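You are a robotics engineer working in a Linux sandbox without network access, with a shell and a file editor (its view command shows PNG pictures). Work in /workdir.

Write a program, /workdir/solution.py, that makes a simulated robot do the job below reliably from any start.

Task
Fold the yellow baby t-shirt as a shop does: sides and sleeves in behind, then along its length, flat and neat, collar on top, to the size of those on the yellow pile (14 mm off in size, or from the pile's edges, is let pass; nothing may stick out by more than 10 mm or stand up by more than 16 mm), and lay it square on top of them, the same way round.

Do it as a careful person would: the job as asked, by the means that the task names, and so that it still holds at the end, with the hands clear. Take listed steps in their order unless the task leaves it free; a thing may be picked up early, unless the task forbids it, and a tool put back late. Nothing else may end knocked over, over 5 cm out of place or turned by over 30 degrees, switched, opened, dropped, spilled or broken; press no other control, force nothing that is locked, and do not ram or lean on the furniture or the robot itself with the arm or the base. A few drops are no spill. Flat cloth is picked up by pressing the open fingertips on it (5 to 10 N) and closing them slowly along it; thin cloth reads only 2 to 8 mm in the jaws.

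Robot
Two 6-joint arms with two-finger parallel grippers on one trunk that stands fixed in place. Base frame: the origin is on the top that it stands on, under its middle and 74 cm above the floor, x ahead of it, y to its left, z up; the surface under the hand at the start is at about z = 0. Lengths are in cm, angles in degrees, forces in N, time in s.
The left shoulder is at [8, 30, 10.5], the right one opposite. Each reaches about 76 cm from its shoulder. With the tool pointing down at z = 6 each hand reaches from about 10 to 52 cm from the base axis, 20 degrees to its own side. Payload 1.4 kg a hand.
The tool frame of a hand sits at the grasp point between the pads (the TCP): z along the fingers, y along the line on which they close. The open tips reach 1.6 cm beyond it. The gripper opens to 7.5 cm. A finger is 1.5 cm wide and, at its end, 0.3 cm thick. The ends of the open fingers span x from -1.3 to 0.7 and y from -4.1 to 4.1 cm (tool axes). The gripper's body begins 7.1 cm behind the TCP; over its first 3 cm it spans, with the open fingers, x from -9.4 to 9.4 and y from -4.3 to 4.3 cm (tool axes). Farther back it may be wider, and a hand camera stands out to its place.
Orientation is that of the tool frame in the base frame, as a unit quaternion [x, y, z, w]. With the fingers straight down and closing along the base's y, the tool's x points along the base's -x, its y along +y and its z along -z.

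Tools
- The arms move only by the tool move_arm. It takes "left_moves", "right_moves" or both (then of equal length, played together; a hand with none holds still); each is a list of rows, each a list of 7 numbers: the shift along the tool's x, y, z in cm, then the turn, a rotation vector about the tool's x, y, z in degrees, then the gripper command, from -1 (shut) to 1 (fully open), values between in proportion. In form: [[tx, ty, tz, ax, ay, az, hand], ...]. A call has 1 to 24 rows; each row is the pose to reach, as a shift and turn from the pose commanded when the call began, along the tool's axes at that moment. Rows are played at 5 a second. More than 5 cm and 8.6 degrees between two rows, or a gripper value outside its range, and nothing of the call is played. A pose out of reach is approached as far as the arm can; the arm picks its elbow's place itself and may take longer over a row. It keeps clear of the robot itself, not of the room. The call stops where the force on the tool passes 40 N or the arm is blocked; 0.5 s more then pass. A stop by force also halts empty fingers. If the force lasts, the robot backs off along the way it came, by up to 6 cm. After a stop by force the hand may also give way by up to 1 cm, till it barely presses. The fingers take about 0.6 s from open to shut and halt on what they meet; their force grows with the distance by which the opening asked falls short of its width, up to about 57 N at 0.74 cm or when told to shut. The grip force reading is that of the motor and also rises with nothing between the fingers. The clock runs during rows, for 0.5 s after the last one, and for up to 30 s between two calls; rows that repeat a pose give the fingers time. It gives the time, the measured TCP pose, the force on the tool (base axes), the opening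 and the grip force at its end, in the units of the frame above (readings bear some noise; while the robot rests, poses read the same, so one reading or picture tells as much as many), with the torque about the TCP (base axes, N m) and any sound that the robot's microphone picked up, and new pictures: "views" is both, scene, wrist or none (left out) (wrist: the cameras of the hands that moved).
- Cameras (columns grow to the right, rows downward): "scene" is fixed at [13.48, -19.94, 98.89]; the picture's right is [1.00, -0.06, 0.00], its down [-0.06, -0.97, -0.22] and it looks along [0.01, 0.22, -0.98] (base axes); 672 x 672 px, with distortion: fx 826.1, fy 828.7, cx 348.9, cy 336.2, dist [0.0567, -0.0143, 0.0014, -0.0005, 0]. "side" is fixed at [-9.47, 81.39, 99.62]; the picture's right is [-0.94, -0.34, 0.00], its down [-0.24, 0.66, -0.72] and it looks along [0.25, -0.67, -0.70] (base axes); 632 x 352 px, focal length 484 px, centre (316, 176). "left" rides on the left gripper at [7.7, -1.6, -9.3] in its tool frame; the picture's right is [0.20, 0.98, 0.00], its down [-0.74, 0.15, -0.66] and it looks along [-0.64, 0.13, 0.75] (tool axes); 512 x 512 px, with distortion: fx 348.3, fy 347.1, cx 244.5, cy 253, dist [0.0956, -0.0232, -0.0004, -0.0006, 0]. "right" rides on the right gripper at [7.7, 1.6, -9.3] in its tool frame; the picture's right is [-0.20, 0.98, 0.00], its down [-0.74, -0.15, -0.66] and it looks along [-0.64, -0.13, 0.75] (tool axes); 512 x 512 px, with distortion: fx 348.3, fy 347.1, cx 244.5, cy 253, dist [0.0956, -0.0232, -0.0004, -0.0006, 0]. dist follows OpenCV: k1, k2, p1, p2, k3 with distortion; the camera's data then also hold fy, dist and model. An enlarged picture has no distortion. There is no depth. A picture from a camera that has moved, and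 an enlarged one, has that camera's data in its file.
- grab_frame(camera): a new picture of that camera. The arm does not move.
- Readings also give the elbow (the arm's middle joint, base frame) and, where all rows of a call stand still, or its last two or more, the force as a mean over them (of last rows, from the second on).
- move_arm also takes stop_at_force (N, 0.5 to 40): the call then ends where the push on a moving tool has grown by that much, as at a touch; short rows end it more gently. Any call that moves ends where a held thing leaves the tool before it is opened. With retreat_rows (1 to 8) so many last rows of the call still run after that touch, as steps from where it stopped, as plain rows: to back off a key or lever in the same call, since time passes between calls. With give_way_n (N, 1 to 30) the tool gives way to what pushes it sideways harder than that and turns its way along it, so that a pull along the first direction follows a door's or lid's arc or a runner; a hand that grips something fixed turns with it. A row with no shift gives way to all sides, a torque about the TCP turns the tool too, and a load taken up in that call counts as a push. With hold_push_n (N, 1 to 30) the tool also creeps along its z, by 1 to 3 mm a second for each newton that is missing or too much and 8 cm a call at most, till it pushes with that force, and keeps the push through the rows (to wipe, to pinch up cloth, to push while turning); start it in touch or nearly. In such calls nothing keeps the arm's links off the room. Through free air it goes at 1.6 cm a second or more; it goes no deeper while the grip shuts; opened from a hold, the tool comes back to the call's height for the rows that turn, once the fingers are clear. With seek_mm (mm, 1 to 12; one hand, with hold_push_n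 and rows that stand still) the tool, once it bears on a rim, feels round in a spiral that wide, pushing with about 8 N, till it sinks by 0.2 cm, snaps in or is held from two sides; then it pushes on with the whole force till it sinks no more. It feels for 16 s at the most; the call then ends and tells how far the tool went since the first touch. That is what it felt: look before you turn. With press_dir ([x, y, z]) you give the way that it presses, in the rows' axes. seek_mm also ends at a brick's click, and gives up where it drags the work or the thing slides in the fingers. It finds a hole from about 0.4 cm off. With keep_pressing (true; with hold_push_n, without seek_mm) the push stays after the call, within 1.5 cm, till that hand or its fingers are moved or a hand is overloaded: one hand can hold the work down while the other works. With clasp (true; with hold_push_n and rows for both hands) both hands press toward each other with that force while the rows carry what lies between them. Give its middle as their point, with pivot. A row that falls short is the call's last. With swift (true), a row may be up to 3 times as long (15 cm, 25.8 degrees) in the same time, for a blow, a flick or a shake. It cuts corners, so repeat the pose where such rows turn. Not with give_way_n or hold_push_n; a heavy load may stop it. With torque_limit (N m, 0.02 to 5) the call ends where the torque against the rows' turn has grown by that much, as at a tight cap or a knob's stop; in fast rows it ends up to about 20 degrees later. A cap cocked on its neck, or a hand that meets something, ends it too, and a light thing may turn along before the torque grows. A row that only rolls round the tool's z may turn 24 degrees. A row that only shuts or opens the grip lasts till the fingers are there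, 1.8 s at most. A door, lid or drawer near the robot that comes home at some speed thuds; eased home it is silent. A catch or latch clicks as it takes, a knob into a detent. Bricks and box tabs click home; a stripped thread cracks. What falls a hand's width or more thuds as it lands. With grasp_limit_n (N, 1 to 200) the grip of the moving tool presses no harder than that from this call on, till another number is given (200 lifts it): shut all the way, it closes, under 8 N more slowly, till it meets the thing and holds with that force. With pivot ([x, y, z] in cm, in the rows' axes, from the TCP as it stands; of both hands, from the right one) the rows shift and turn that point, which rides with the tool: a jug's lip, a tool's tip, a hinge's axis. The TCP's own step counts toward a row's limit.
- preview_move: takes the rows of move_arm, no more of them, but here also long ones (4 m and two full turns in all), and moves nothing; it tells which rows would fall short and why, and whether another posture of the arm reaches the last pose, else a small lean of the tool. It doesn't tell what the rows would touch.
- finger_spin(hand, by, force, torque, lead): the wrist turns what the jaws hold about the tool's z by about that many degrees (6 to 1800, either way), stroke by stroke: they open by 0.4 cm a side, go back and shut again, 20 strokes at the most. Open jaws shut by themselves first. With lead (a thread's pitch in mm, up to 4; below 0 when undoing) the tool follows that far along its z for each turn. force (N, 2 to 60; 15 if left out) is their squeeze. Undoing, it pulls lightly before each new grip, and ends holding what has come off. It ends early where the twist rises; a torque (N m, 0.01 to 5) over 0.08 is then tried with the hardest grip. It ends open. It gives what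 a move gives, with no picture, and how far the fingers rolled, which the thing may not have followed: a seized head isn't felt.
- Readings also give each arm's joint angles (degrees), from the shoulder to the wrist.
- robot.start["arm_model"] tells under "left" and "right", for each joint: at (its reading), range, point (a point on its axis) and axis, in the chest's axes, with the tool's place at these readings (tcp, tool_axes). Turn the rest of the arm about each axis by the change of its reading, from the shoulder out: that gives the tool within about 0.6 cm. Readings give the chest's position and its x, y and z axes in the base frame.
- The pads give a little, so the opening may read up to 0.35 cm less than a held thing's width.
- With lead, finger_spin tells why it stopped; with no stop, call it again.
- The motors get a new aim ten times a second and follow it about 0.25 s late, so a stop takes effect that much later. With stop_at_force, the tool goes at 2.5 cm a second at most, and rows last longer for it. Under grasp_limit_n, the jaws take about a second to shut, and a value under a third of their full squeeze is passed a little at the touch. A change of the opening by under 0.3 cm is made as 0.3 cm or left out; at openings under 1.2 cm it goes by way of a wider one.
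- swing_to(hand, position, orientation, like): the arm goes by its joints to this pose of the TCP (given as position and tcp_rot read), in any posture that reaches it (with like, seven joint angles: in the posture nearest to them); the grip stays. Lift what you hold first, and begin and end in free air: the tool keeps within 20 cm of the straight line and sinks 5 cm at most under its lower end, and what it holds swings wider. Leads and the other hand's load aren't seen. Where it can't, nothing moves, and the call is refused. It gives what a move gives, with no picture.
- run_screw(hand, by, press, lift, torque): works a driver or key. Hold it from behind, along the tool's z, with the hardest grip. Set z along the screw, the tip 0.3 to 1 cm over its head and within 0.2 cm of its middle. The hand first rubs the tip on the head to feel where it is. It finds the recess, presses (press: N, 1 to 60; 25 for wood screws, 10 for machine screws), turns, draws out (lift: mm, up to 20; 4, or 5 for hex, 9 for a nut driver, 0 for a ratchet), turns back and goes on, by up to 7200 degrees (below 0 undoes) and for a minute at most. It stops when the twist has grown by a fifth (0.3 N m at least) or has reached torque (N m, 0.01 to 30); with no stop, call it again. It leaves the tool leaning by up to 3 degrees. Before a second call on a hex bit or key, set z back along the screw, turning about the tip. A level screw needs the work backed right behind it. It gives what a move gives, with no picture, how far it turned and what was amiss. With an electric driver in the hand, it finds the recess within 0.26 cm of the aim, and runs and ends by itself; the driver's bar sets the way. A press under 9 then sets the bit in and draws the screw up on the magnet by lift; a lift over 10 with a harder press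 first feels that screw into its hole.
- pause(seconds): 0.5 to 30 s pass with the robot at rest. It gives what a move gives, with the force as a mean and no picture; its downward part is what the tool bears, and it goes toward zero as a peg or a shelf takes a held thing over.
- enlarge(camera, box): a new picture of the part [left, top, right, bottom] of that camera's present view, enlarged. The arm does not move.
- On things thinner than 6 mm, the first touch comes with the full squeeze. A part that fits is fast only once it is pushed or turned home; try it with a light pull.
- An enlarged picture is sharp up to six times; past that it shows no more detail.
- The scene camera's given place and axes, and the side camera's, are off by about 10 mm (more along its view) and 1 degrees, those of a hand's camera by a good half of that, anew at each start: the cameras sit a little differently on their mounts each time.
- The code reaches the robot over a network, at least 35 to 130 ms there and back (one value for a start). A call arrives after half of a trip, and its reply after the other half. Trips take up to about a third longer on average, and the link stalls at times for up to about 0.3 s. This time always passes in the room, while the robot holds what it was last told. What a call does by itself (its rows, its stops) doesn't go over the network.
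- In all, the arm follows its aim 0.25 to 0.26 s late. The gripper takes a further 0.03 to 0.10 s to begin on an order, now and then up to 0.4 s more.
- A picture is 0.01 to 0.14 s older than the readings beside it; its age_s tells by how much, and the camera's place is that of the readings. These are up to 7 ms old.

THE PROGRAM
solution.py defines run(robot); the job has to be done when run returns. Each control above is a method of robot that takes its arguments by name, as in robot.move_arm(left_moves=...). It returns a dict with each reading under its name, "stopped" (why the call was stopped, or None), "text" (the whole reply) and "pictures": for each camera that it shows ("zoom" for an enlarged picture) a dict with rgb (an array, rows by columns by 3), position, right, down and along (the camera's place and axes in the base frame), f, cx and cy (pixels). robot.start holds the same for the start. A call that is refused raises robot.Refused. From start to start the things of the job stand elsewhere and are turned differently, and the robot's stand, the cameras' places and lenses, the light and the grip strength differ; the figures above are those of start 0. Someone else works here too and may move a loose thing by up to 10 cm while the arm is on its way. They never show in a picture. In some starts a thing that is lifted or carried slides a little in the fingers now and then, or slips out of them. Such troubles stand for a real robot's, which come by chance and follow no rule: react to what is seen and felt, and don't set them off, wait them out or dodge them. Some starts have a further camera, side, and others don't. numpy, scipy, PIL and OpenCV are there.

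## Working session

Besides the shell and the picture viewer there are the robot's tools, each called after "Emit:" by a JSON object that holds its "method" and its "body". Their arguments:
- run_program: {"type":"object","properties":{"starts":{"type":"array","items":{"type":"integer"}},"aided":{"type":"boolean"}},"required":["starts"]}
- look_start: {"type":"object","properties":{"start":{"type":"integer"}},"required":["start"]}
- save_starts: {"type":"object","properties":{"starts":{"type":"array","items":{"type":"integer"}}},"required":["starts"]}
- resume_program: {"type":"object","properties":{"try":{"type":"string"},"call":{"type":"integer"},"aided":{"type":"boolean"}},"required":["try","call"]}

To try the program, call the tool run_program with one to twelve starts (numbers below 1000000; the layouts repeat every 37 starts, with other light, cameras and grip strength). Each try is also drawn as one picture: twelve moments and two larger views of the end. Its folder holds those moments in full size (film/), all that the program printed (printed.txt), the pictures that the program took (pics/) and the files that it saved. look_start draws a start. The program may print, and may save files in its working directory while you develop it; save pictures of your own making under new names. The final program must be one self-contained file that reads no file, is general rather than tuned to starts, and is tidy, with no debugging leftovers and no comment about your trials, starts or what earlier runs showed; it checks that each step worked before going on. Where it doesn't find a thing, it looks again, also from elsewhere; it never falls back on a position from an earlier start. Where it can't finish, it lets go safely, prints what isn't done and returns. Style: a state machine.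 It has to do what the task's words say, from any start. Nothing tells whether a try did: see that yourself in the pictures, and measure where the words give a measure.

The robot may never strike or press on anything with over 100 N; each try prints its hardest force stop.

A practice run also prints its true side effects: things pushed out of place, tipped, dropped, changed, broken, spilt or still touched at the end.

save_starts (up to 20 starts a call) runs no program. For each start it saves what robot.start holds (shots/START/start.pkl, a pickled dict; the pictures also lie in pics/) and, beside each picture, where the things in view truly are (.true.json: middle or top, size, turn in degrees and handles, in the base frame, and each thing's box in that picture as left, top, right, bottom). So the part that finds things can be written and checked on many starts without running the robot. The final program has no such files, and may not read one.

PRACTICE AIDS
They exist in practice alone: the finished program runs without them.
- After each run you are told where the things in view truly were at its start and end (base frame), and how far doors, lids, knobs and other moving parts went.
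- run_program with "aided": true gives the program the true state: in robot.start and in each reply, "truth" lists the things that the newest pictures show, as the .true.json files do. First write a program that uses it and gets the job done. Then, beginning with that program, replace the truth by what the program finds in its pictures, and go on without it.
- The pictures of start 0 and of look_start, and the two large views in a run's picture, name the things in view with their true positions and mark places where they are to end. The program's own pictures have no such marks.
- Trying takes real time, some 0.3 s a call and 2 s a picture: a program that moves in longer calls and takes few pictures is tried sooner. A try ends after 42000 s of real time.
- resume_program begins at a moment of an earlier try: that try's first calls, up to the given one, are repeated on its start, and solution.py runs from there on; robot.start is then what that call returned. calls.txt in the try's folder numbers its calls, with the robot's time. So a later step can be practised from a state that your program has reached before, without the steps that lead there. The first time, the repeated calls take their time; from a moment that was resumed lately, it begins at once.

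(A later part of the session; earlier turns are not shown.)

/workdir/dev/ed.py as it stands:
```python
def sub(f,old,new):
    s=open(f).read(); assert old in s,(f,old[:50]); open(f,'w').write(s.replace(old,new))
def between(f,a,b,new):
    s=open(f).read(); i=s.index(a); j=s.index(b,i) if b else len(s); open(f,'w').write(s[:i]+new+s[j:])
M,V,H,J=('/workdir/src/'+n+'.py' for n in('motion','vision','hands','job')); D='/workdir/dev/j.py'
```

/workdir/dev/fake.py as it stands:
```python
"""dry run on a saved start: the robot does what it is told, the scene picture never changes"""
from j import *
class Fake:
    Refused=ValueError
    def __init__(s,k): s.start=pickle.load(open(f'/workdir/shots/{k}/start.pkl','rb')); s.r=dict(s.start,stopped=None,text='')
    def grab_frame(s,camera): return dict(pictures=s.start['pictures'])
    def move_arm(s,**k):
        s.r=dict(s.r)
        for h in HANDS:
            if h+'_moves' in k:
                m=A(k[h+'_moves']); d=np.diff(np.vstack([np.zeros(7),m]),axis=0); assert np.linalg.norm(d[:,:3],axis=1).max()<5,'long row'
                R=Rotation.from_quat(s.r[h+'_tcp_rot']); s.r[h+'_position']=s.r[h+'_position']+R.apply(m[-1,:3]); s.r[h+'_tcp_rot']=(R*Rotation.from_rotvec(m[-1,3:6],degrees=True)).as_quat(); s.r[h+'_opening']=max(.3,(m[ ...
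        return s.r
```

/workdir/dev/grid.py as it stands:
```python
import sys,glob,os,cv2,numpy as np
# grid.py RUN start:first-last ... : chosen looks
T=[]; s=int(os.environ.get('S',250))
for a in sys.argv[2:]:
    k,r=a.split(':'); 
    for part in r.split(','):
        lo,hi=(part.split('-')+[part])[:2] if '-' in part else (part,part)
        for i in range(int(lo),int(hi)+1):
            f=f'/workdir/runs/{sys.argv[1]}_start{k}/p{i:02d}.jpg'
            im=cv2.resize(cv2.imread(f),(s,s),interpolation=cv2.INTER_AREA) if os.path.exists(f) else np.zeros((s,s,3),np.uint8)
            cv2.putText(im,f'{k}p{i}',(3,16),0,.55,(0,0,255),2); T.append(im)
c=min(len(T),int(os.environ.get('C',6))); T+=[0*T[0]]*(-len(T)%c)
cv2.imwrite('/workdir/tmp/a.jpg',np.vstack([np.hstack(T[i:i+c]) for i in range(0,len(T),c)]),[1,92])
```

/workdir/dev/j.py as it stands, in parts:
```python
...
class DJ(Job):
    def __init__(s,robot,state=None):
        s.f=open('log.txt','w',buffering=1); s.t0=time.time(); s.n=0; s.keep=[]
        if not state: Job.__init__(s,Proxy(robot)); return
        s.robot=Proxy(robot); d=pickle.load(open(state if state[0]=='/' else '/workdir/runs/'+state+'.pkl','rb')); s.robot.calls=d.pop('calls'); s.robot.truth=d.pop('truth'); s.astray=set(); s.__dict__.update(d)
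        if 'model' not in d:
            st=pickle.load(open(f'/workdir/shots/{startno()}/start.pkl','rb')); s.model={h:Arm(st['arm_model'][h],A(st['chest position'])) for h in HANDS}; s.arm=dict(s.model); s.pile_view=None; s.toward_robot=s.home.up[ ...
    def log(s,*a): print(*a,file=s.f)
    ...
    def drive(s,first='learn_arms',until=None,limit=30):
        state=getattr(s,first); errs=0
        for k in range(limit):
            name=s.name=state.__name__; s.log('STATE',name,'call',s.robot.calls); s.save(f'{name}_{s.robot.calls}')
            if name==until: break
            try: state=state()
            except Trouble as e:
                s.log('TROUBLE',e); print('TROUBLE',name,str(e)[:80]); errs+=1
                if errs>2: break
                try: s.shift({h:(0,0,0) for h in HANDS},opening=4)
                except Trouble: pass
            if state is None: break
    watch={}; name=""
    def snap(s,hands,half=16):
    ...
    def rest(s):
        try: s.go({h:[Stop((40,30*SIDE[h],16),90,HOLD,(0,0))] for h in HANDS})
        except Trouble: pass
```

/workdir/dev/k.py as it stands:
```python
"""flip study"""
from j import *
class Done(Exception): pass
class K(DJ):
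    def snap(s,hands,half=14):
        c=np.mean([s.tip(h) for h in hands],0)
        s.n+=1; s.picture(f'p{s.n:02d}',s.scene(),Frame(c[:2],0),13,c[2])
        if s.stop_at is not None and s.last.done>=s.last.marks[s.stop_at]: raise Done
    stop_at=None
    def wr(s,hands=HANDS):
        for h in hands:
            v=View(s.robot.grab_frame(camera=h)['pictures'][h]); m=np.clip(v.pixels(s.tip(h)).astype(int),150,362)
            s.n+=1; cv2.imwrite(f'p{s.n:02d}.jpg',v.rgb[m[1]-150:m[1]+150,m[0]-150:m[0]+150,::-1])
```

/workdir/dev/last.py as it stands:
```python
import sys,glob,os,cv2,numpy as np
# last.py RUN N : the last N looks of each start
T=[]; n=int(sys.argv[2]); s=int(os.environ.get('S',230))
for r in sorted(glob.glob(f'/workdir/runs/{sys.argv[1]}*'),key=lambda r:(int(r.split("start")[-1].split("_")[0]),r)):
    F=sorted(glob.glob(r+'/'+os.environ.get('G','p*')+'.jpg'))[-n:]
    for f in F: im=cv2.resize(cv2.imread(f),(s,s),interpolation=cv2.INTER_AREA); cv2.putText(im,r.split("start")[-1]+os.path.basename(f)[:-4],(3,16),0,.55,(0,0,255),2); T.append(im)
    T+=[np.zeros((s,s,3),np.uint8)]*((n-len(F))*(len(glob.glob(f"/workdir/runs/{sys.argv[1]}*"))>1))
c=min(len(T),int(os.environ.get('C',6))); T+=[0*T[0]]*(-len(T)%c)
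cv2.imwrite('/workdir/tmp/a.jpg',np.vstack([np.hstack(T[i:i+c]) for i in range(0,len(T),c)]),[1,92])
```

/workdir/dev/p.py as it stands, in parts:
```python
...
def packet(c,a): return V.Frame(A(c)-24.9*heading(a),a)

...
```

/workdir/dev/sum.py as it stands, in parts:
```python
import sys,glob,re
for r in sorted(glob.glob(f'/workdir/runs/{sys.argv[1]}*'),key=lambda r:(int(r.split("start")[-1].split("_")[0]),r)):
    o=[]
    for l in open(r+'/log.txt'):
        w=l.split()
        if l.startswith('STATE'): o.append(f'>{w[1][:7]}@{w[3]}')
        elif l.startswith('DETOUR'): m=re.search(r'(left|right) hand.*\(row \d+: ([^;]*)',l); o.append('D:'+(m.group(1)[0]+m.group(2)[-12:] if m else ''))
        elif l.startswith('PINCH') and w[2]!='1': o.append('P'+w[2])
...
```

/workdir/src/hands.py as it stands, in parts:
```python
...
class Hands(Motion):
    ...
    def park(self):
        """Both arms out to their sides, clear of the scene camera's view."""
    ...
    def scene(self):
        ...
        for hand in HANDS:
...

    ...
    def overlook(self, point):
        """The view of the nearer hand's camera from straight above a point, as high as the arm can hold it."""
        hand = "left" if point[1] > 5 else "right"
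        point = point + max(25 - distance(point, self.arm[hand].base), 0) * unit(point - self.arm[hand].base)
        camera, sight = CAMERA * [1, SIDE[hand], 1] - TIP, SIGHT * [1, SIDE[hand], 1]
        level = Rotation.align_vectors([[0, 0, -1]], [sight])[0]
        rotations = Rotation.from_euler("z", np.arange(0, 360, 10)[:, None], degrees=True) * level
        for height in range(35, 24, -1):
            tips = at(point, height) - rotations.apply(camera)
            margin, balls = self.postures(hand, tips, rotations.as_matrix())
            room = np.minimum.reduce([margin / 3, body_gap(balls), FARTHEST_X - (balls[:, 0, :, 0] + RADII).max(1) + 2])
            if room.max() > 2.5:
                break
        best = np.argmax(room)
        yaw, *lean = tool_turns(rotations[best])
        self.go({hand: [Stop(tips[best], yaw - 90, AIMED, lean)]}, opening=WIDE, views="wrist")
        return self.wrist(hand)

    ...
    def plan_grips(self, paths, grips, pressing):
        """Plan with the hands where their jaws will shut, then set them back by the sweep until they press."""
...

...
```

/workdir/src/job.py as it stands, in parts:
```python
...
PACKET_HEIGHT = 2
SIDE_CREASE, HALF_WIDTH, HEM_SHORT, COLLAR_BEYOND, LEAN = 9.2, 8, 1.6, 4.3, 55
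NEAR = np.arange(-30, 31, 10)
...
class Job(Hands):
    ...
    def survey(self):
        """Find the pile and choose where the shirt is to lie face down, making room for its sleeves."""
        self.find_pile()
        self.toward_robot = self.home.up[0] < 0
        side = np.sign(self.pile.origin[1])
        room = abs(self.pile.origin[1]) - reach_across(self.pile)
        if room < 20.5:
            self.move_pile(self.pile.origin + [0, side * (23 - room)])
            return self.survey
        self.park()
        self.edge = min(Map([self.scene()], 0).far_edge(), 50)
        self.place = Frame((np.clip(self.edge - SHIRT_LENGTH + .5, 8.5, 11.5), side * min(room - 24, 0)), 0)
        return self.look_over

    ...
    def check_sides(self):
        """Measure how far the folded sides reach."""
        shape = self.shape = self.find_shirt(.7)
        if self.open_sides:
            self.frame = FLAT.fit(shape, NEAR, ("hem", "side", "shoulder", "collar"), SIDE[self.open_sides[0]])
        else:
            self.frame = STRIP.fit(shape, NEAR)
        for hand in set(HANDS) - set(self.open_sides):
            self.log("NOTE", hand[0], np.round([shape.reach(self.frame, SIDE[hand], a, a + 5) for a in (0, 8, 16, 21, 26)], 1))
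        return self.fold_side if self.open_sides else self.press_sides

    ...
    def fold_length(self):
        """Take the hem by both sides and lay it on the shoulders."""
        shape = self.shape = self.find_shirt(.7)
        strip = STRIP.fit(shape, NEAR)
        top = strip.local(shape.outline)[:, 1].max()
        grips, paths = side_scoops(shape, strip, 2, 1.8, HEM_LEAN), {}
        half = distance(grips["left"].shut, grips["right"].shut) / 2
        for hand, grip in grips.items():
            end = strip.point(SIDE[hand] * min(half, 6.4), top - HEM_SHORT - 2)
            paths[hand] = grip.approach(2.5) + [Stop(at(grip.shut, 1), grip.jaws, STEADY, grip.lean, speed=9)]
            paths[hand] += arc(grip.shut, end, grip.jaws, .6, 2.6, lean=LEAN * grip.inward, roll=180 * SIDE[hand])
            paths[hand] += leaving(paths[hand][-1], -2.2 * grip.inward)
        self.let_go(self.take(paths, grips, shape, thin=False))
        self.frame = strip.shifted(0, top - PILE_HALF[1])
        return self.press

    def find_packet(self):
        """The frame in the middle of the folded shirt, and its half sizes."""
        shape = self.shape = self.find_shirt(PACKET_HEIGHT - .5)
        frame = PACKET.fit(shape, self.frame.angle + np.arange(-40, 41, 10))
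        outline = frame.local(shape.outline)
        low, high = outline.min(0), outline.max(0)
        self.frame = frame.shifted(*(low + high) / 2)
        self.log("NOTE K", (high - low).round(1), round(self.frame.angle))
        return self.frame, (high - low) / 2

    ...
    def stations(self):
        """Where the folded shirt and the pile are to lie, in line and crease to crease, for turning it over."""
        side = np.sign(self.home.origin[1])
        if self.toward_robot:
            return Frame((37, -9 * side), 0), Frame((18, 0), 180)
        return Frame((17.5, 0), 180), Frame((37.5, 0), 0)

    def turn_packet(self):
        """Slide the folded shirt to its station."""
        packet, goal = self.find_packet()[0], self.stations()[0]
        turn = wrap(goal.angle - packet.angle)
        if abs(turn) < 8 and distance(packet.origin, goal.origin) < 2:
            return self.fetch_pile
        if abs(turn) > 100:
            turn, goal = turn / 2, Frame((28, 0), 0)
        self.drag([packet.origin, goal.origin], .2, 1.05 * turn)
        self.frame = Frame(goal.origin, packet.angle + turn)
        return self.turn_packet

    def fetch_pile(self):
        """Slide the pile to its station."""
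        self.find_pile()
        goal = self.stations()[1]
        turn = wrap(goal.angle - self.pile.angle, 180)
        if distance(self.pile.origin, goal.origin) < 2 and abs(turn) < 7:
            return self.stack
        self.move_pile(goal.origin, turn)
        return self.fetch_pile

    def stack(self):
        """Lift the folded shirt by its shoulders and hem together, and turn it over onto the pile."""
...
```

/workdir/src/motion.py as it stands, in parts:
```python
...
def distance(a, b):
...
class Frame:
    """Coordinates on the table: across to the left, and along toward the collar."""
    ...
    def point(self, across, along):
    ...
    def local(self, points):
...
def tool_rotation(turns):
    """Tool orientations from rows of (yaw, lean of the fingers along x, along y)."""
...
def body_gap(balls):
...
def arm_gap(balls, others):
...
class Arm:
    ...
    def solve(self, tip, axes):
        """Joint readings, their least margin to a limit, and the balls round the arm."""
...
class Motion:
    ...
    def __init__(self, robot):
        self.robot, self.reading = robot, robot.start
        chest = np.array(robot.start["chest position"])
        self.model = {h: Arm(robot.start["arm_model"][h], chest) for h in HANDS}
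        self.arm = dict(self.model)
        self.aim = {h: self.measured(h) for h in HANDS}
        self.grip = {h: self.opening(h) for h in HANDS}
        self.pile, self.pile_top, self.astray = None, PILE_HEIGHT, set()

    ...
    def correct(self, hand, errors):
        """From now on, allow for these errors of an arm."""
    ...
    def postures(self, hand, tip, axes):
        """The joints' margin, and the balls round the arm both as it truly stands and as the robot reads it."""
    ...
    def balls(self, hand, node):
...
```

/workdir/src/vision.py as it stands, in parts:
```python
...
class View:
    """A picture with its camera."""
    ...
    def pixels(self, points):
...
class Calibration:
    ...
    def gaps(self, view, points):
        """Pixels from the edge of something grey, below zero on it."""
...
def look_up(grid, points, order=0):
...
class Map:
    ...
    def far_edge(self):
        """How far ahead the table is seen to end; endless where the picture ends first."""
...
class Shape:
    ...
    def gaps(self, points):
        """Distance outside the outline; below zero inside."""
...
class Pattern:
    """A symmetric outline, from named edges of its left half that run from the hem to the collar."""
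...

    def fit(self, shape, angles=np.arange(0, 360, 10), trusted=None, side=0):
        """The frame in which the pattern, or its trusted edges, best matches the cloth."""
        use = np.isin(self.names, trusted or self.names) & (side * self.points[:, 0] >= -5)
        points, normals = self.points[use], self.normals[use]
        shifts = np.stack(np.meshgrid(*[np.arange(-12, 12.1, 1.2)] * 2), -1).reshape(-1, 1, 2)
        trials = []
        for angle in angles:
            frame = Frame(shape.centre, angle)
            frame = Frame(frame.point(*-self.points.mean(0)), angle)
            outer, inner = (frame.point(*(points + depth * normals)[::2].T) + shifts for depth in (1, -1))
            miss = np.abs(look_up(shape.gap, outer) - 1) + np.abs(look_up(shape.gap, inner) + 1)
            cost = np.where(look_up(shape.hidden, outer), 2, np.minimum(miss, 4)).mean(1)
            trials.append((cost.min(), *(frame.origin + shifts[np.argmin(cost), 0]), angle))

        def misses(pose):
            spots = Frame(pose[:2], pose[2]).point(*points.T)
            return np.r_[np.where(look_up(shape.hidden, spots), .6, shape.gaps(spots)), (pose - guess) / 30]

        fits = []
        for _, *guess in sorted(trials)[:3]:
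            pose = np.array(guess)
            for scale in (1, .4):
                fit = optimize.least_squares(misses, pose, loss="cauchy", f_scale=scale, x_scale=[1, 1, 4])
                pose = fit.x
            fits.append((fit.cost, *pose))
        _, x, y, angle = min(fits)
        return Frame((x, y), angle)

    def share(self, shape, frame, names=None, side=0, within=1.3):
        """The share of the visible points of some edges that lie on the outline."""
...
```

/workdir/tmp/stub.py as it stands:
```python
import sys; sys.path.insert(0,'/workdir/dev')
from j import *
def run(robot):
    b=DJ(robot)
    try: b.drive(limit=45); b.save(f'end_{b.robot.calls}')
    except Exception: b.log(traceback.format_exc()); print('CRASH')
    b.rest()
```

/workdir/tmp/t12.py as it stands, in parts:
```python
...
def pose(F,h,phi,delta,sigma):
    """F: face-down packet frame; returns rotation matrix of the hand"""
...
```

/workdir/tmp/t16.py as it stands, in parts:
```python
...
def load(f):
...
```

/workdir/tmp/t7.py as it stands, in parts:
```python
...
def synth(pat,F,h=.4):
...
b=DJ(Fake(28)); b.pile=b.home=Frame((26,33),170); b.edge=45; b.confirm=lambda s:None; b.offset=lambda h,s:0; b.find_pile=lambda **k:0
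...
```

View /workdir/tmp/a.jpg

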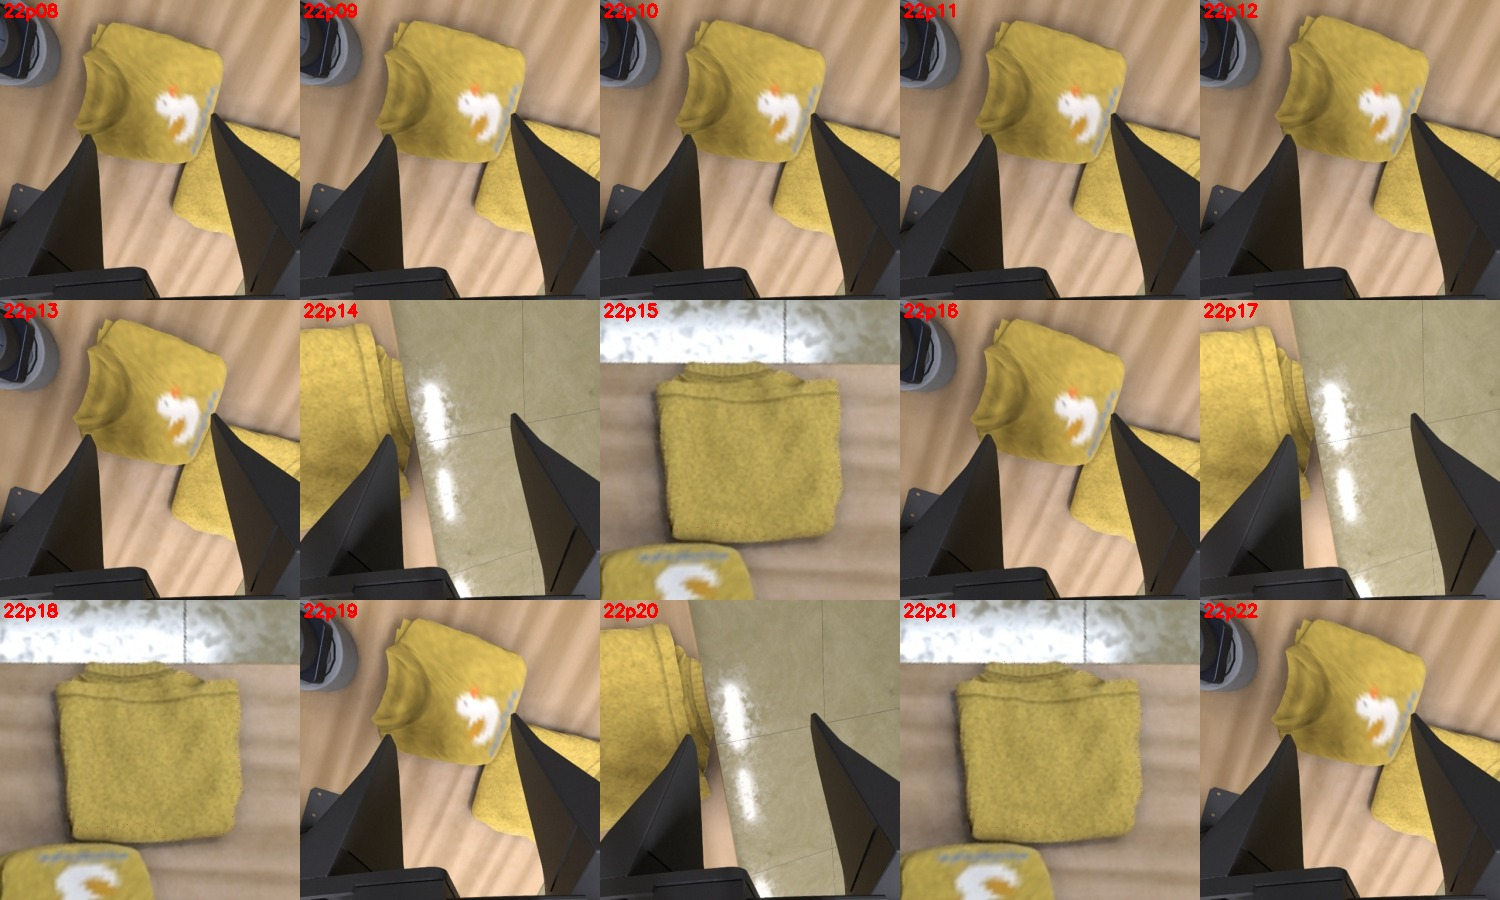

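```bash
cd /workdir && S=300 C=4 python3 dev/grid.py 111 22:1-8; sed -n '/STATE fetch_pile call 121/,/STATE stack/p' runs/111_start22/log.txt | cut -c1-170 | head -50; ls runs/111_start22/*.pkl
```

```text
STATE fetch_pile call 121
  plan cost=2 clash=-1.6
  #122 t=348 w=331 |r [ 15.  -50.3  14. ] d=[ 0.  -0.3  0. ] [-66.   9. -10.] o=7.51 f=3.2
PILE [30. 33.] 157 ([29.9, 33.0, 5.0], 155.0)
  plan cost=1 clash=-1.5
  #125 t=360 w=355 |l [18.  -1.6 12.6] d=[-0.  -0.1 -0.4] [34.  0. -8.] o=7.45 f=1.4
  plan cost=1 clash=-1.7
  #126 t=365 w=360 |l [15.  50.2 13.9] d=[ 0.   0.2 -0.1] [51.  9.  2.] o=7.45 f=2.8
  plan cost=2 clash=-2.0
  #128 t=369 w=364 |r [18.5 -1.9 18.9] d=[-0.1 -0.2  0.2] [-58. -10.  26.] o=7.51 f=0.3
OVER [18.  0.] [17.4 -0.2 31.7]
PILE [17.7 -0.3] 190 ([18.1, -0.6, 5.0], 188.0)
STATE fetch_pile call 128
  plan cost=2 clash=-1.3
  #129 t=374 w=369 |r [ 14.9 -50.2  14. ] d=[-0.1 -0.2  0. ] [-36.  17.  -2.] o=7.51 f=-2.6
  plan cost=2 clash=-1.6
  #131 t=379 w=373 |r [18.3 -2.1 18.7] d=[-0.  -0.1  0. ] [-58. -10.  26.] o=7.51 f=-3.6
OVER [18. -0.] [17.1 -0.5 31.3]
PILE [17.7 -0.4] 191 ([18.1, -0.6, 5.0], 188.0)
  plan cost=2 clash=-1.9
  #132 t=387 w=387 |r [18.8  1.1 12.6] d=[-0.1 -0.1 -0.4] [-30.   0.   8.] o=7.51 f=-2.0
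  plan cost=1 clash=-1.6
  #133 t=391 w=391 |r [ 15.2 -50.2  13.9] d=[ 0.2 -0.2 -0.1] [-51.   9. -10.] o=7.51 f=-2.4
  plan cost=2 clash=-2.0
  #135 t=395 w=396 |r [18.5 -1.9 19. ] d=[-0.1 -0.1  0.3] [-58. -10.  26.] o=7.51 f=1.7
OVER [18.  0.] [17.4 -0.2 31.7]
PILE [17.9 -0. ] 189 ([18.2, -0.2, 5.0], 186.0)
STATE fetch_pile call 135
  plan cost=2 clash=-1.3
  #136 t=400 w=400 |r [ 15.2 -50.4  14. ] d=[ 0.2 -0.4  0. ] [-36.  17.  -2.] o=7.51 f=1.7
  plan cost=2 clash=-1.6
  #138 t=405 w=404 |r [18.4 -1.8 18.8] d=[-0.  -0.   0.1] [-58. -10.  26.] o=7.51 f=1.5
OVER [18. -0.] [17.3 -0.1 31.5]
PILE [18. -0.] 189 ([18.2, -0.2, 5.0], 186.0)
  plan cost=2 clash=-1.9
  #139 t=412 w=415 |r [18.7  1.3 12.6] d=[-0.1  0.1 -0.4] [-29.   0.   8.] o=7.51 f=1.1
  plan cost=1 clash=-1.6
  #140 t=417 w=419 |r [ 15.2 -50.2  14. ] d=[ 0.2 -0.2 -0. ] [-51.   9. -10.] o=7.51 f=1.8
  plan cost=2 clash=-2.0
  #142 t=421 w=423 |r [18.5 -1.9 18.8] d=[-0.1 -0.2  0.1] [-58. -10.  26.] o=7.51 f=-1.3
OVER [18.  0.] [17.4 -0.3 31.5]
PILE [18.   0.3] 186 ([18.3, 0.1, 5.0], 183.0)
STATE fetch_pile call 142
  plan cost=2 clash=-1.3
  #143 t=426 w=427 |r [ 15.1 -50.3  14.1] d=[ 0.1 -0.3  0.1] [-36.  17.  -2.] o=7.51 f=1.3
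  plan cost=2 clash=-1.6
  #145 t=430 w=431 |r [18.5 -1.5 18.8] d=[-0.  -0.1  0.1] [-58. -10.  26.] o=7.51 f=3.2
OVER [18.  0.] [17.4  0.1 31.6]
PILE [18.   0.3] 186 ([18.3, 0.1, 5.0], 183.0)
STATE stack call 145
runs/111_start22/fetch_pile_121.pkl
runs/111_start22/fetch_pile_128.pkl
runs/111_start22/fetch_pile_135.pkl
runs/111_start22/fetch_pile_142.pkl
runs/111_start22/fold_length_94.pkl
runs/111_start22/press_108.pkl
runs/111_start22/press_sides_91.pkl
runs/111_start22/stack_145.pkl
runs/111_start22/stack_151.pkl
runs/111_start22/stack_156.pkl
runs/111_start22/turn_packet_114.pkl
runs/111_start22/turn_packet_118.pkl
```

View /workdir/tmp/a.jpg

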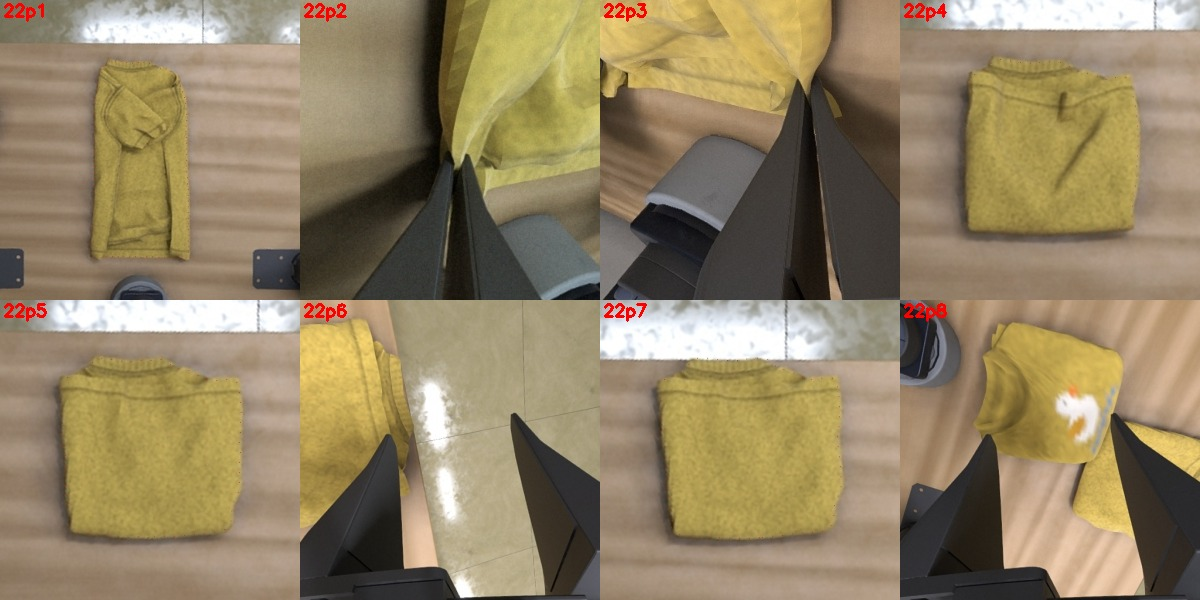

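```bash
cd /workdir && cat > tmp/e1.py <<'EOF'
import sys; sys.path.insert(0,'/workdir/dev')
from ed import *
sub(V,'''    def fit(self, shape, angles=np.arange(0, 360, 10), trusted=None, side=0):
        """The frame in which the pattern, or its trusted edges, best matches the cloth."""''','''    def fit(self, shape, angles=np.arange(0, 360, 10), trusted=None, side=0, stretch=0):
        """The frame in which the pattern, or its trusted edges, best matches the cloth; it may stretch by a share."""''')
sub(V,'''trials.append((cost.min(), *(frame.origin + shifts[np.argmin(cost), 0]), angle))''','''trials.append((cost.min(), *(frame.origin + shifts[np.argmin(cost), 0]), angle, 0, 0))''')
sub(V,'''            spots = Frame(pose[:2], pose[2]).point(*points.T)
            return np.r_[np.where(look_up(shape.hidden, spots), .6, shape.gaps(spots)), (pose - guess) / 30]''','''            spots = Frame(pose[:2], pose[2]).point(*(points * (1 + stretch * pose[3:])).T)
            return np.r_[np.where(look_up(shape.hidden, spots), .6, shape.gaps(spots)), (pose - guess) / [30, 30, 30, 4, 4]]''')
sub(V,"x_scale=[1, 1, 4])","x_scale=[1, 1, 4, 1, 1])")
sub(V,"        _, x, y, angle = min(fits)\n","        x, y, angle = min(fits)[1:4]\n")
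sub(J,"frame = PACKET.fit(shape, self.frame.angle + np.arange(-40, 41, 10))",'frame = PACKET.fit(shape, self.frame.angle + np.arange(-40, 41, 10), ("crease", "side"), stretch=.1)')
sub(J,"strip = STRIP.fit(shape, NEAR)","strip = STRIP.fit(shape, NEAR, stretch=.1)")
sub(J,"self.frame = STRIP.fit(shape, NEAR)","self.frame = STRIP.fit(shape, NEAR, stretch=.1)")
EOF
python3 tmp/e1.py; cat > tmp/c12.py <<'EOF'
import sys; sys.path.insert(0,'/workdir/dev')
from fake import *
for n in('turn_packet_118','fetch_pile_121','stack_151'):
    d=pickle.load(open(f'/workdir/runs/111_start22/{n}.pkl','rb')); sh=d['shape']
    for k in(dict(),dict(stretch=.1),dict(stretch=.1,trusted=('crease','side'))):
        f=PACKET.fit(sh,np.arange(-40,41,10),**k); o=f.local(sh.outline); print(n,k,f.origin.round(1),round(f.angle,1),o.min(0).round(1),o.max(0).round(1))
print({h:d['arm'][h].offsets.round(1) for h in HANDS})
EOF
cd tmp/dry && python3 ../c12.py; cat ../t12.py | head -40
```

```text
turn_packet_118 {} [33.5  0.1] 0.7 [-9.4 -9. ] [8.5 9. ]
turn_packet_118 {'stretch': 0.1} [33.9 -0.3] 0.6 [-9.  -9.3] [9.  8.7]
turn_packet_118 {'stretch': 0.1, 'trusted': ('crease', 'side')} [33.5 -0.3] 1.2 [-9. -9.] [8.9 9.1]
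fetch_pile_121 {} [36.2 -7.2] 2.3 [-9.3 -8.9] [8.7 9.3]
fetch_pile_121 {'stretch': 0.1} [36.8 -7.5] 3.2 [-9.  -9.5] [8.9 8.8]
fetch_pile_121 {'stretch': 0.1, 'trusted': ('crease', 'side')} [36.8 -7.5] 3.5 [-9.  -9.4] [8.9 8.9]
stack_151 {} [37.1 -7.9] -7.5 [-9.1 -9.5] [10.2  8.2]
stack_151 {'stretch': 0.1} [36.8 -7.5] 2.9 [-9.1 -9.4] [8.9 8.7]
stack_151 {'stretch': 0.1, 'trusted': ('crease', 'side')} [36.8 -7.5] 3.5 [-9.1 -9.4] [8.9 8.8]
{'left': array([ 0.1, -0. , -0.1,  0.4, -0.6, -0.1]), 'right': array([ 0.1, -0.1,  0. , -6.1, -0.3,  0.2])}
from t7 import *
def pose(F,h,phi,delta,sigma):
    """F: face-down packet frame; returns rotation matrix of the hand"""
    up,Z=at(F.up,0),np.array([0,0,1.]); i=at(-F.side(h)*F.left,0); c,s=heading(phi); u=c*up+s*Z; n=-c*Z+s*up
    e=np.cos(np.radians(sigma))*i-np.sin(np.radians(sigma))*u; d=np.cos(np.radians(delta))*e+np.sin(np.radians(delta))*n
    x=np.cross(n,e); x*=np.sign(x@u)      # camera toward the collar end
    return np.c_[x,np.cross(d,x),d]
def mg(F,h,phi,delta,sigma,tip,flipx):
    R=pose(F,h,phi,delta,sigma)*([-1,-1,1] if flipx else 1)
    _,m,B=b.arm[h].solve(tip,R[None]); under=(B[0,2:12,2]-RADII[2:12]).min()
    return min(m[0],8*body_gap(B)[0]+3,10*under+12)
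def best(F,phi,deltas,sigma,along,z,across=5.2):
    return min(max(mg(F,h,phi,d,sigma,at(F.point(F.side(h)*across,along),z),True) for d in deltas) for h in HANDS)
def pick(F,s): return [best(F,0,[55],s,4,1.8,7),best(F,30,range(20,56,10),s,2,8),best(F,60,range(-30,46,15),s,-2,13),best(F,90,range(-30,46,15),s,-6,20)]
def lay(P,s,end=175):
    F=P.shifted(0,0,180); return [best(F,90,range(-30,46,15),s,8,22),best(F,120,range(-30,31,15),s,2,19),best(F,150,range(-30,16,15),s,-3,14),best(F,end,range(-35,-4,10),s,-4.5,8)]
if __name__=='__main__':
  import sys
  for name,f,base in (('pick0',pick,0),('lay180',lay,180),('pick180',pick,180),('lay0',lay,0)):
    print(name,'cols angle -15 0 15 30; entries sigma 0/15/25')
    for x in (18,25,32):
      print(x,end=' ')
      for y in (0,9,18):
        print(f'| y{y}',*['/'.join(f'{max(-9,min(f(Frame((x,y),base+a),s))):.0f}' for s in (0,15,25)).ljust(9) for a in (-15,0,15,30)],end=' ')
      print()
```

```bash
cd /workdir && cat > tmp/c13.py <<'EOF'
from t7 import *
import hands,job
class Stop_(Exception): pass
def take(paths,grips,shape,thin=True):
    b.p=b.plan_grips(paths,grips,3); raise Stop_
b.take=take; b.park(); b.park=lambda:0
def why(p):
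    o=[]
    for h,n in p.nodes.items():
        for k in range(1,len(n)):
            m,B=b.postures(h,n[k,:3],tool_rotation(n[k,3:]).as_matrix()); j=b.arm[h].solve(n[k,:3],tool_rotation(n[k,3:]).as_matrix())[0][0]
            under=B[:,0,2:12,2]-RADII[2:12]; beyond=np.abs(b.pile.local(B[:,0,2:12,:2]))-PILE_HALF; beside=np.linalg.norm(np.maximum(beyond,0),axis=-1)-RADII[2:12]-2
            under=np.minimum(under,np.maximum(beside,under-b.pile_top-1.5)); R=b.arm[h].range
            g=dict(body=body_gap(B)[0],under=under.min()+.5,far=FARTHEST_X-(B[0,0,:,0]+RADII).max()+1.5,arm=arm_gap(B,b.balls(OTHER[h],p.nodes[OTHER[h]][k]))[0]-.5); g['j%d'%np.argmin(np.minimum(j-R[:,0],R[:,1]-j))]=(m[0]-5)/2
            w=min(g,key=g.get); o.append((round(g[w],1),h[0],int(np.searchsorted(p.marks,k)),w))
    return sorted(o)
def trial(K,P,e=(0,0),half=(8.3,9)):
    for h,x in zip(HANDS,e): b.correct(h,A([0,0,0,x,0,0,0,0,0]))
    b.pile=P; b.frame=K; b.shape=synth(Pattern(('a',(0,-half[1]),(half[0],-half[1])),('b',(half[0],-half[1]),half),('c',half,(0,half[1]))),K); b.find_packet=lambda:(K,A(half)); b.from_above=lambda *a:None; job.FOLDED.fit=lambda *a:P
    b.toward_robot=P.up[0]<0
    try: b.stack()
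    except Stop_: pass
    w=why(b.p); return f'{b.p.cost:.0f}:{b.p.clash:.1f}'+''.join(map(str,w[0][1:]))
if __name__=='__main__':
  for K,P in(((36.8,-7.5,3.5),(18,.3,186)),((36.8,-7.5,0),(18,0,180)),((36,-4,0),(17.5,0,180)),((36,0,0),(17.5,0,180)),((36,0,0),(16,0,180))):
    print(K,P,*[trial(Frame(K[:2],K[2]),Frame(P[:2],P[2]),e) for e in((0,0),(0,-6),(-6,-6),(6,6))],flush=True)
EOF
cd tmp/dry && time PYTHONPATH=$PYTHONPATH:/workdir/tmp python3 ../c13.py
```

```text
(36.8, -7.5, 3.5) (18, 0.3, 186) 160:1.6r1far 374:1.9r1far 520:2.0r1far 33:-1.0r1far
(36.8, -7.5, 0) (18, 0, 180) 133:0.8r1far 340:1.1r1far 537:1.1r1far 33:-1.0l0j3
(36, -4, 0) (17.5, 0, 180) 74:-0.1r1far 258:2.6r1far 419:2.6r1far 31:-1.1l0j3
(36, 0, 0) (17.5, 0, 180) 74:-0.3l1far 249:2.4r1far 423:2.4l1far 32:-1.1r0j3
(36, 0, 0) (16, 0, 180) 74:-0.3l1far 249:2.4r1far 423:2.4l1far 28:-1.1r0j3
real	0m53.620s
user	0m52.312s
sys	0m1.116s
```

```bash
cd /workdir && cat > tmp/e1.py <<'EOF'
import sys; sys.path.insert(0,'/workdir/dev')
from ed import *
sub(M,"FARTHEST_X - (balls","self.farthest - (balls")
sub(H,"FARTHEST_X - (balls","self.farthest - (balls")
sub(M,"self.pile, self.pile_top, self.astray = None, PILE_HEIGHT, set()","self.pile, self.pile_top, self.farthest, self.astray = None, PILE_HEIGHT, FARTHEST_X, set()")
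sub(J,"""        self.edge = min(Map([self.scene()], 0).far_edge(), 50)
""","""        edge = Map([self.scene()], 0).far_edge()
        self.edge, self.farthest = min(edge, 50), FARTHEST_X + 10 * (edge < 52)
""")
sub(D,"        if 'model' not in d:","        if 'farthest' not in d: s.farthest=FARTHEST_X+10*(s.home is not None and s.home.up[0]<0)\n        if 'model' not in d:")
sub('/workdir/tmp/c13.py',"FARTHEST_X-","b.farthest-")
sub('/workdir/tmp/c13.py',"b.toward_robot=P.up[0]<0","b.toward_robot=P.up[0]<0; b.farthest=55.5+10*b.toward_robot")
sub('/workdir/tmp/c13.py',"((36,0,0),(16,0,180)))","((36,-7,8),(19.5,1.5,187)),((36,-7,-8),(16.5,-1.5,173)),((36,-7,8),(16.5,1.5,173)),((17.5,0,180),(37.5,0,0)),((16,1.5,188),(39,1.5,7)),((19,1.5,172),(39,1.5,-7)),((16,1.5,172),(36,-1.5,7)))")
EOF
python3 tmp/e1.py; cd tmp/dry && time PYTHONPATH=$PYTHONPATH:/workdir/tmp python3 ../c13.py
```

```text
(36.8, -7.5, 3.5) (18, 0.3, 186) 34:-1.1r0j3 40:-0.8r1j3 44:-0.8r1j3 30:-1.0l0j3
(36.8, -7.5, 0) (18, 0, 180) 37:-1.2l0j3 38:-1.3r0j3 40:-1.3l0j3 33:-1.0l0j3
(36, -4, 0) (17.5, 0, 180) 37:-1.3l0j3 38:-1.3r0j3 39:-1.3l0j3 31:-1.1l0j3
(36, 0, 0) (17.5, 0, 180) 36:-1.2r0j3 38:-1.3r0j3 39:-1.3l0j3 32:-1.1r0j3
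(36, -7, 8) (19.5, 1.5, 187) 38:-1.3l0j3 86:1.0r1j3 86:1.0r1j3 33:-1.2l12body
(36, -7, -8) (16.5, -1.5, 173) 34:-0.9l0j3 38:-1.3r0j3 123:-0.1l3j3 32:-1.0l0j3
(36, -7, 8) (16.5, 1.5, 173) 33:-1.0l0j3 89:1.0r1j3 89:1.0r1j3 30:-1.2r13body
(17.5, 0, 180) (37.5, 0, 0) 43:-0.8l13far 53:-0.8l13far 65:-0.9r0j3 51:0.1l0body
(16, 1.5, 188) (39, 1.5, 7) 73:0.2l13under 91:0.2l13under 101:0.2r3body 116:1.1r1body
(19, 1.5, 172) (39, 1.5, -7) 63:-0.6l3body 71:-0.6l3body 94:-0.6l3body 112:1.3l3body
(16, 1.5, 172) (36, -1.5, 7) 102:1.9r3body 119:-0.2l3body 130:-0.2l3body 158:0.9l3body
real	1m51.706s
user	1m48.373s
sys	0m2.694s
```

```bash
cd /workdir; cat > solution.py <<'EOF'
import sys; sys.path.insert(0,'/workdir/dev')
from k import *
import job
class X(K):
    def pinch(s,grips): super().pinch(grips); s.wr()
def run(robot):
    b=X(robot,'111_start22/stack_145'); b.n=0; b.watch=dict(stack=(6,9,-3))
    try:
        b.drive('stack',limit=8)
    except Done: pass
    except Exception: b.log(traceback.format_exc()); print('CRASH')
    b.rest()
EOF
```

```text
(no output)
```

Emit:
{"method": "resume_program", "body": {"try": "111_start22", "call": 145, "aided": true}}

```text
start 22: the program ran to its end; ended at 568 s after 48 calls; force stops 0; side effects: none; picture: runs/112_start22/film.png
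truly, at the start (base frame, cm): yellow baby t-shirt middle [24.3, -2.8, 1.7], its own corners (two of the hem, then the upper outer ends) [[23.6, -7.1, 0.2], [26.3, -4.0, 0.2], [16.2, 3.3, 0.2], [31.6, -0.7, 1.2]], the middle of its top edge [27.7, -10.9, 0.3], 35% lying open; folded baby t-shirt middle [30.1, 31.6, 5.0], turned 65.0 degrees; folded baby t-shirt middle [30.3, 32.9, 3.0], turned 66.0 degrees; folded baby t-shirt middle [29.6, 32.4, 1.0], turned 63.0 degrees; rose sample pack middle [25.0, -54.5, 1.2], turned 85.0 degrees; camomile sample pack middle [15.5, -54.5, 1.2], turned 92.0 degrees
truly, at the end (base frame, cm): yellow baby t-shirt middle [30.8, 31.0, 7.0], its own corners (two of the hem, then the upper outer ends) [[22.0, 28.7, 6.5], [26.4, 40.8, 7.2], [29.9, 27.3, 7.0], [31.2, 33.8, 7.0]], the middle of its top edge [22.9, 36.6, 6.1], 32% lying open; folded baby t-shirt middle [29.7, 30.8, 5.0], turned 58.0 degrees; folded baby t-shirt middle [30.1, 31.7, 3.0], turned 60.0 degrees; folded baby t-shirt middle [29.3, 31.3, 1.0], turned 57.0 degrees; aloe sample pack middle [34.5, -54.5, 1.2], turned 94.0 degrees; rose sample pack middle [25.0, -54.5, 1.2], turned 85.0 degrees; camomile sample pack middle [15.5, -54.5, 1.2], turned 92.0 degrees
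```

```bash
cd /workdir && python3 dev/sum.py 112; grep -E "PINCH|PILE" runs/112_start22/log.txt | cut -c1-120; S=330 C=4 python3 dev/last.py 112 16
```

```text
22 >stack@145 K [18.  18.2] 3 V [0.  0.1] -0.2 P2 >smooth@166 laid top 10.0 mid [-0.3 -1.3] neck [-1.3  7.8] corners [(7.4, -8.6, 7.2), (-8.9, -6.8, 7.4), (-7.4, 7.5, 6.5), (8.4, 6.4, 8.3)] pile [18.02144354  0.31812677] 186.20631957143218 >square_@184 square top 8.8 mid [-0.2 -1.1] neck [-0.7  8.5] corners [(7.3, -8.7, 7.3), (-8.8, -6.9, 7.2), (-8.4, 7.7, 6.9), (9.6, 6.8, 6.7)] pile [18.02144354  0.31812677] 186.20631957143218 Q [-9.3 -8.6] [9.4 9.1] >put_bac@187 >put_bac@192
PINCH calls 2 ('l', 0.41) ('r', 0.37)
PILE [30.3 32.2] 157 ([29.7, 30.8, 5.0], 148.0)
```

View /workdir/tmp/a.jpg

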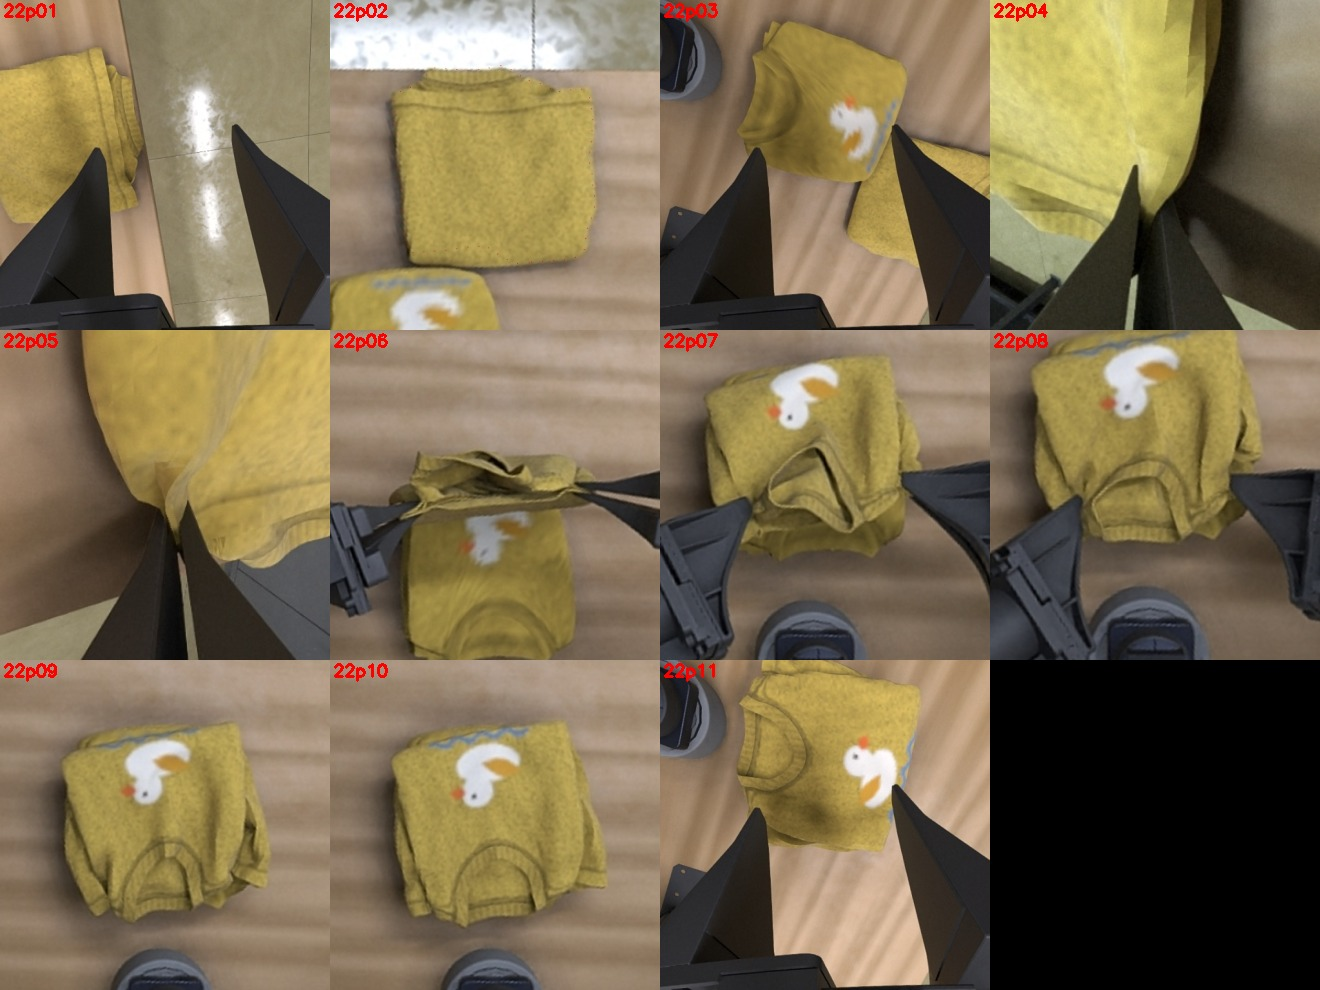

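```bash
cd /workdir; cat > tmp/c14.py <<'EOF'
import sys; sys.path.insert(0,'/workdir/dev')
from fake import *
T=[]
for k in(0,2,4,12,16,17,20,26,27,29,31,32,33,34):
    st=pickle.load(open(f'/workdir/shots/{k}/start.pkl','rb')); P=st['pictures']
    X,Y=np.meshgrid(np.arange(62,-8,-.4),np.arange(-10,-70,-.4),indexing='ij'); G=np.dstack([X,Y,0*X]); im=np.zeros((*X.shape,3),np.uint8)
    for c in('side','scene'):
        if c in P:
            v=View(P[c]); px=v.pixels(G).astype(np.float32); a=cv2.remap(v.rgb,px,None,cv2.INTER_LINEAR); m=a.sum(2)>0; im[m]=a[m]
    for y in(-30,-40,-50,-60): im[:,int((-10-y)/.4)]=(255,0,0)
    cv2.putText(im,str(k),(3,16),0,.6,(0,255,0),2); T.append(im)
cv2.imwrite('/workdir/tmp/a.jpg',np.vstack([np.hstack(T[:7]),np.hstack(T[7:])])[...,::-1])
EOF
cd tmp/dry && python3 ../c14.py
```

```text
(no output)
```

View /workdir/tmp/a.jpg

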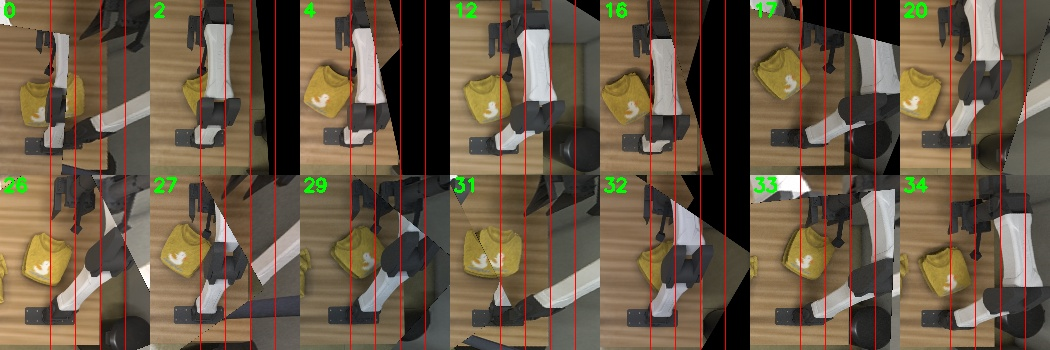

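```bash
cd /workdir && cat > tmp/e1.py <<'EOF'
import sys; sys.path.insert(0,'/workdir/dev')
from ed import *
sub(J,"if room < 20.5:","if room < 22:")
sub(J,"side * (23 - room)","side * (23.5 - room)")
sub(J,"side * min(room - 24, 0)), 0)","side * min(room - 23.5, 0)), 0)")
sub(J,"= 9.2, 8, 1.6, 4.3, 55","= 8.8, 7.6, 1.6, 4.3, 55")
sub(J,"if abs(turn) < 8 and distance(packet.origin, goal.origin) < 2:","if abs(turn) < 6 and distance(packet.origin, goal.origin) < 2:")
sub(J,"< 2 and abs(turn) < 7:","< 2 and abs(turn) < 10:")
sub(J,"return Frame((37, -9 * side), 0), Frame((18, 0), 180)","return Frame((37, -6 * side), 0), Frame((17, 0), 180)")
sub(D,"""                except Trouble: pass
            if state""","""                except Trouble: pass
                if name in('spread','turn_over','fold_side'): state=s.look_over
            if state""")
EOF
python3 tmp/e1.py; sed -i 's/limit=45/limit=36/' tmp/stub.py; cp tmp/stub.py solution.py
```

```text
(no output)
```

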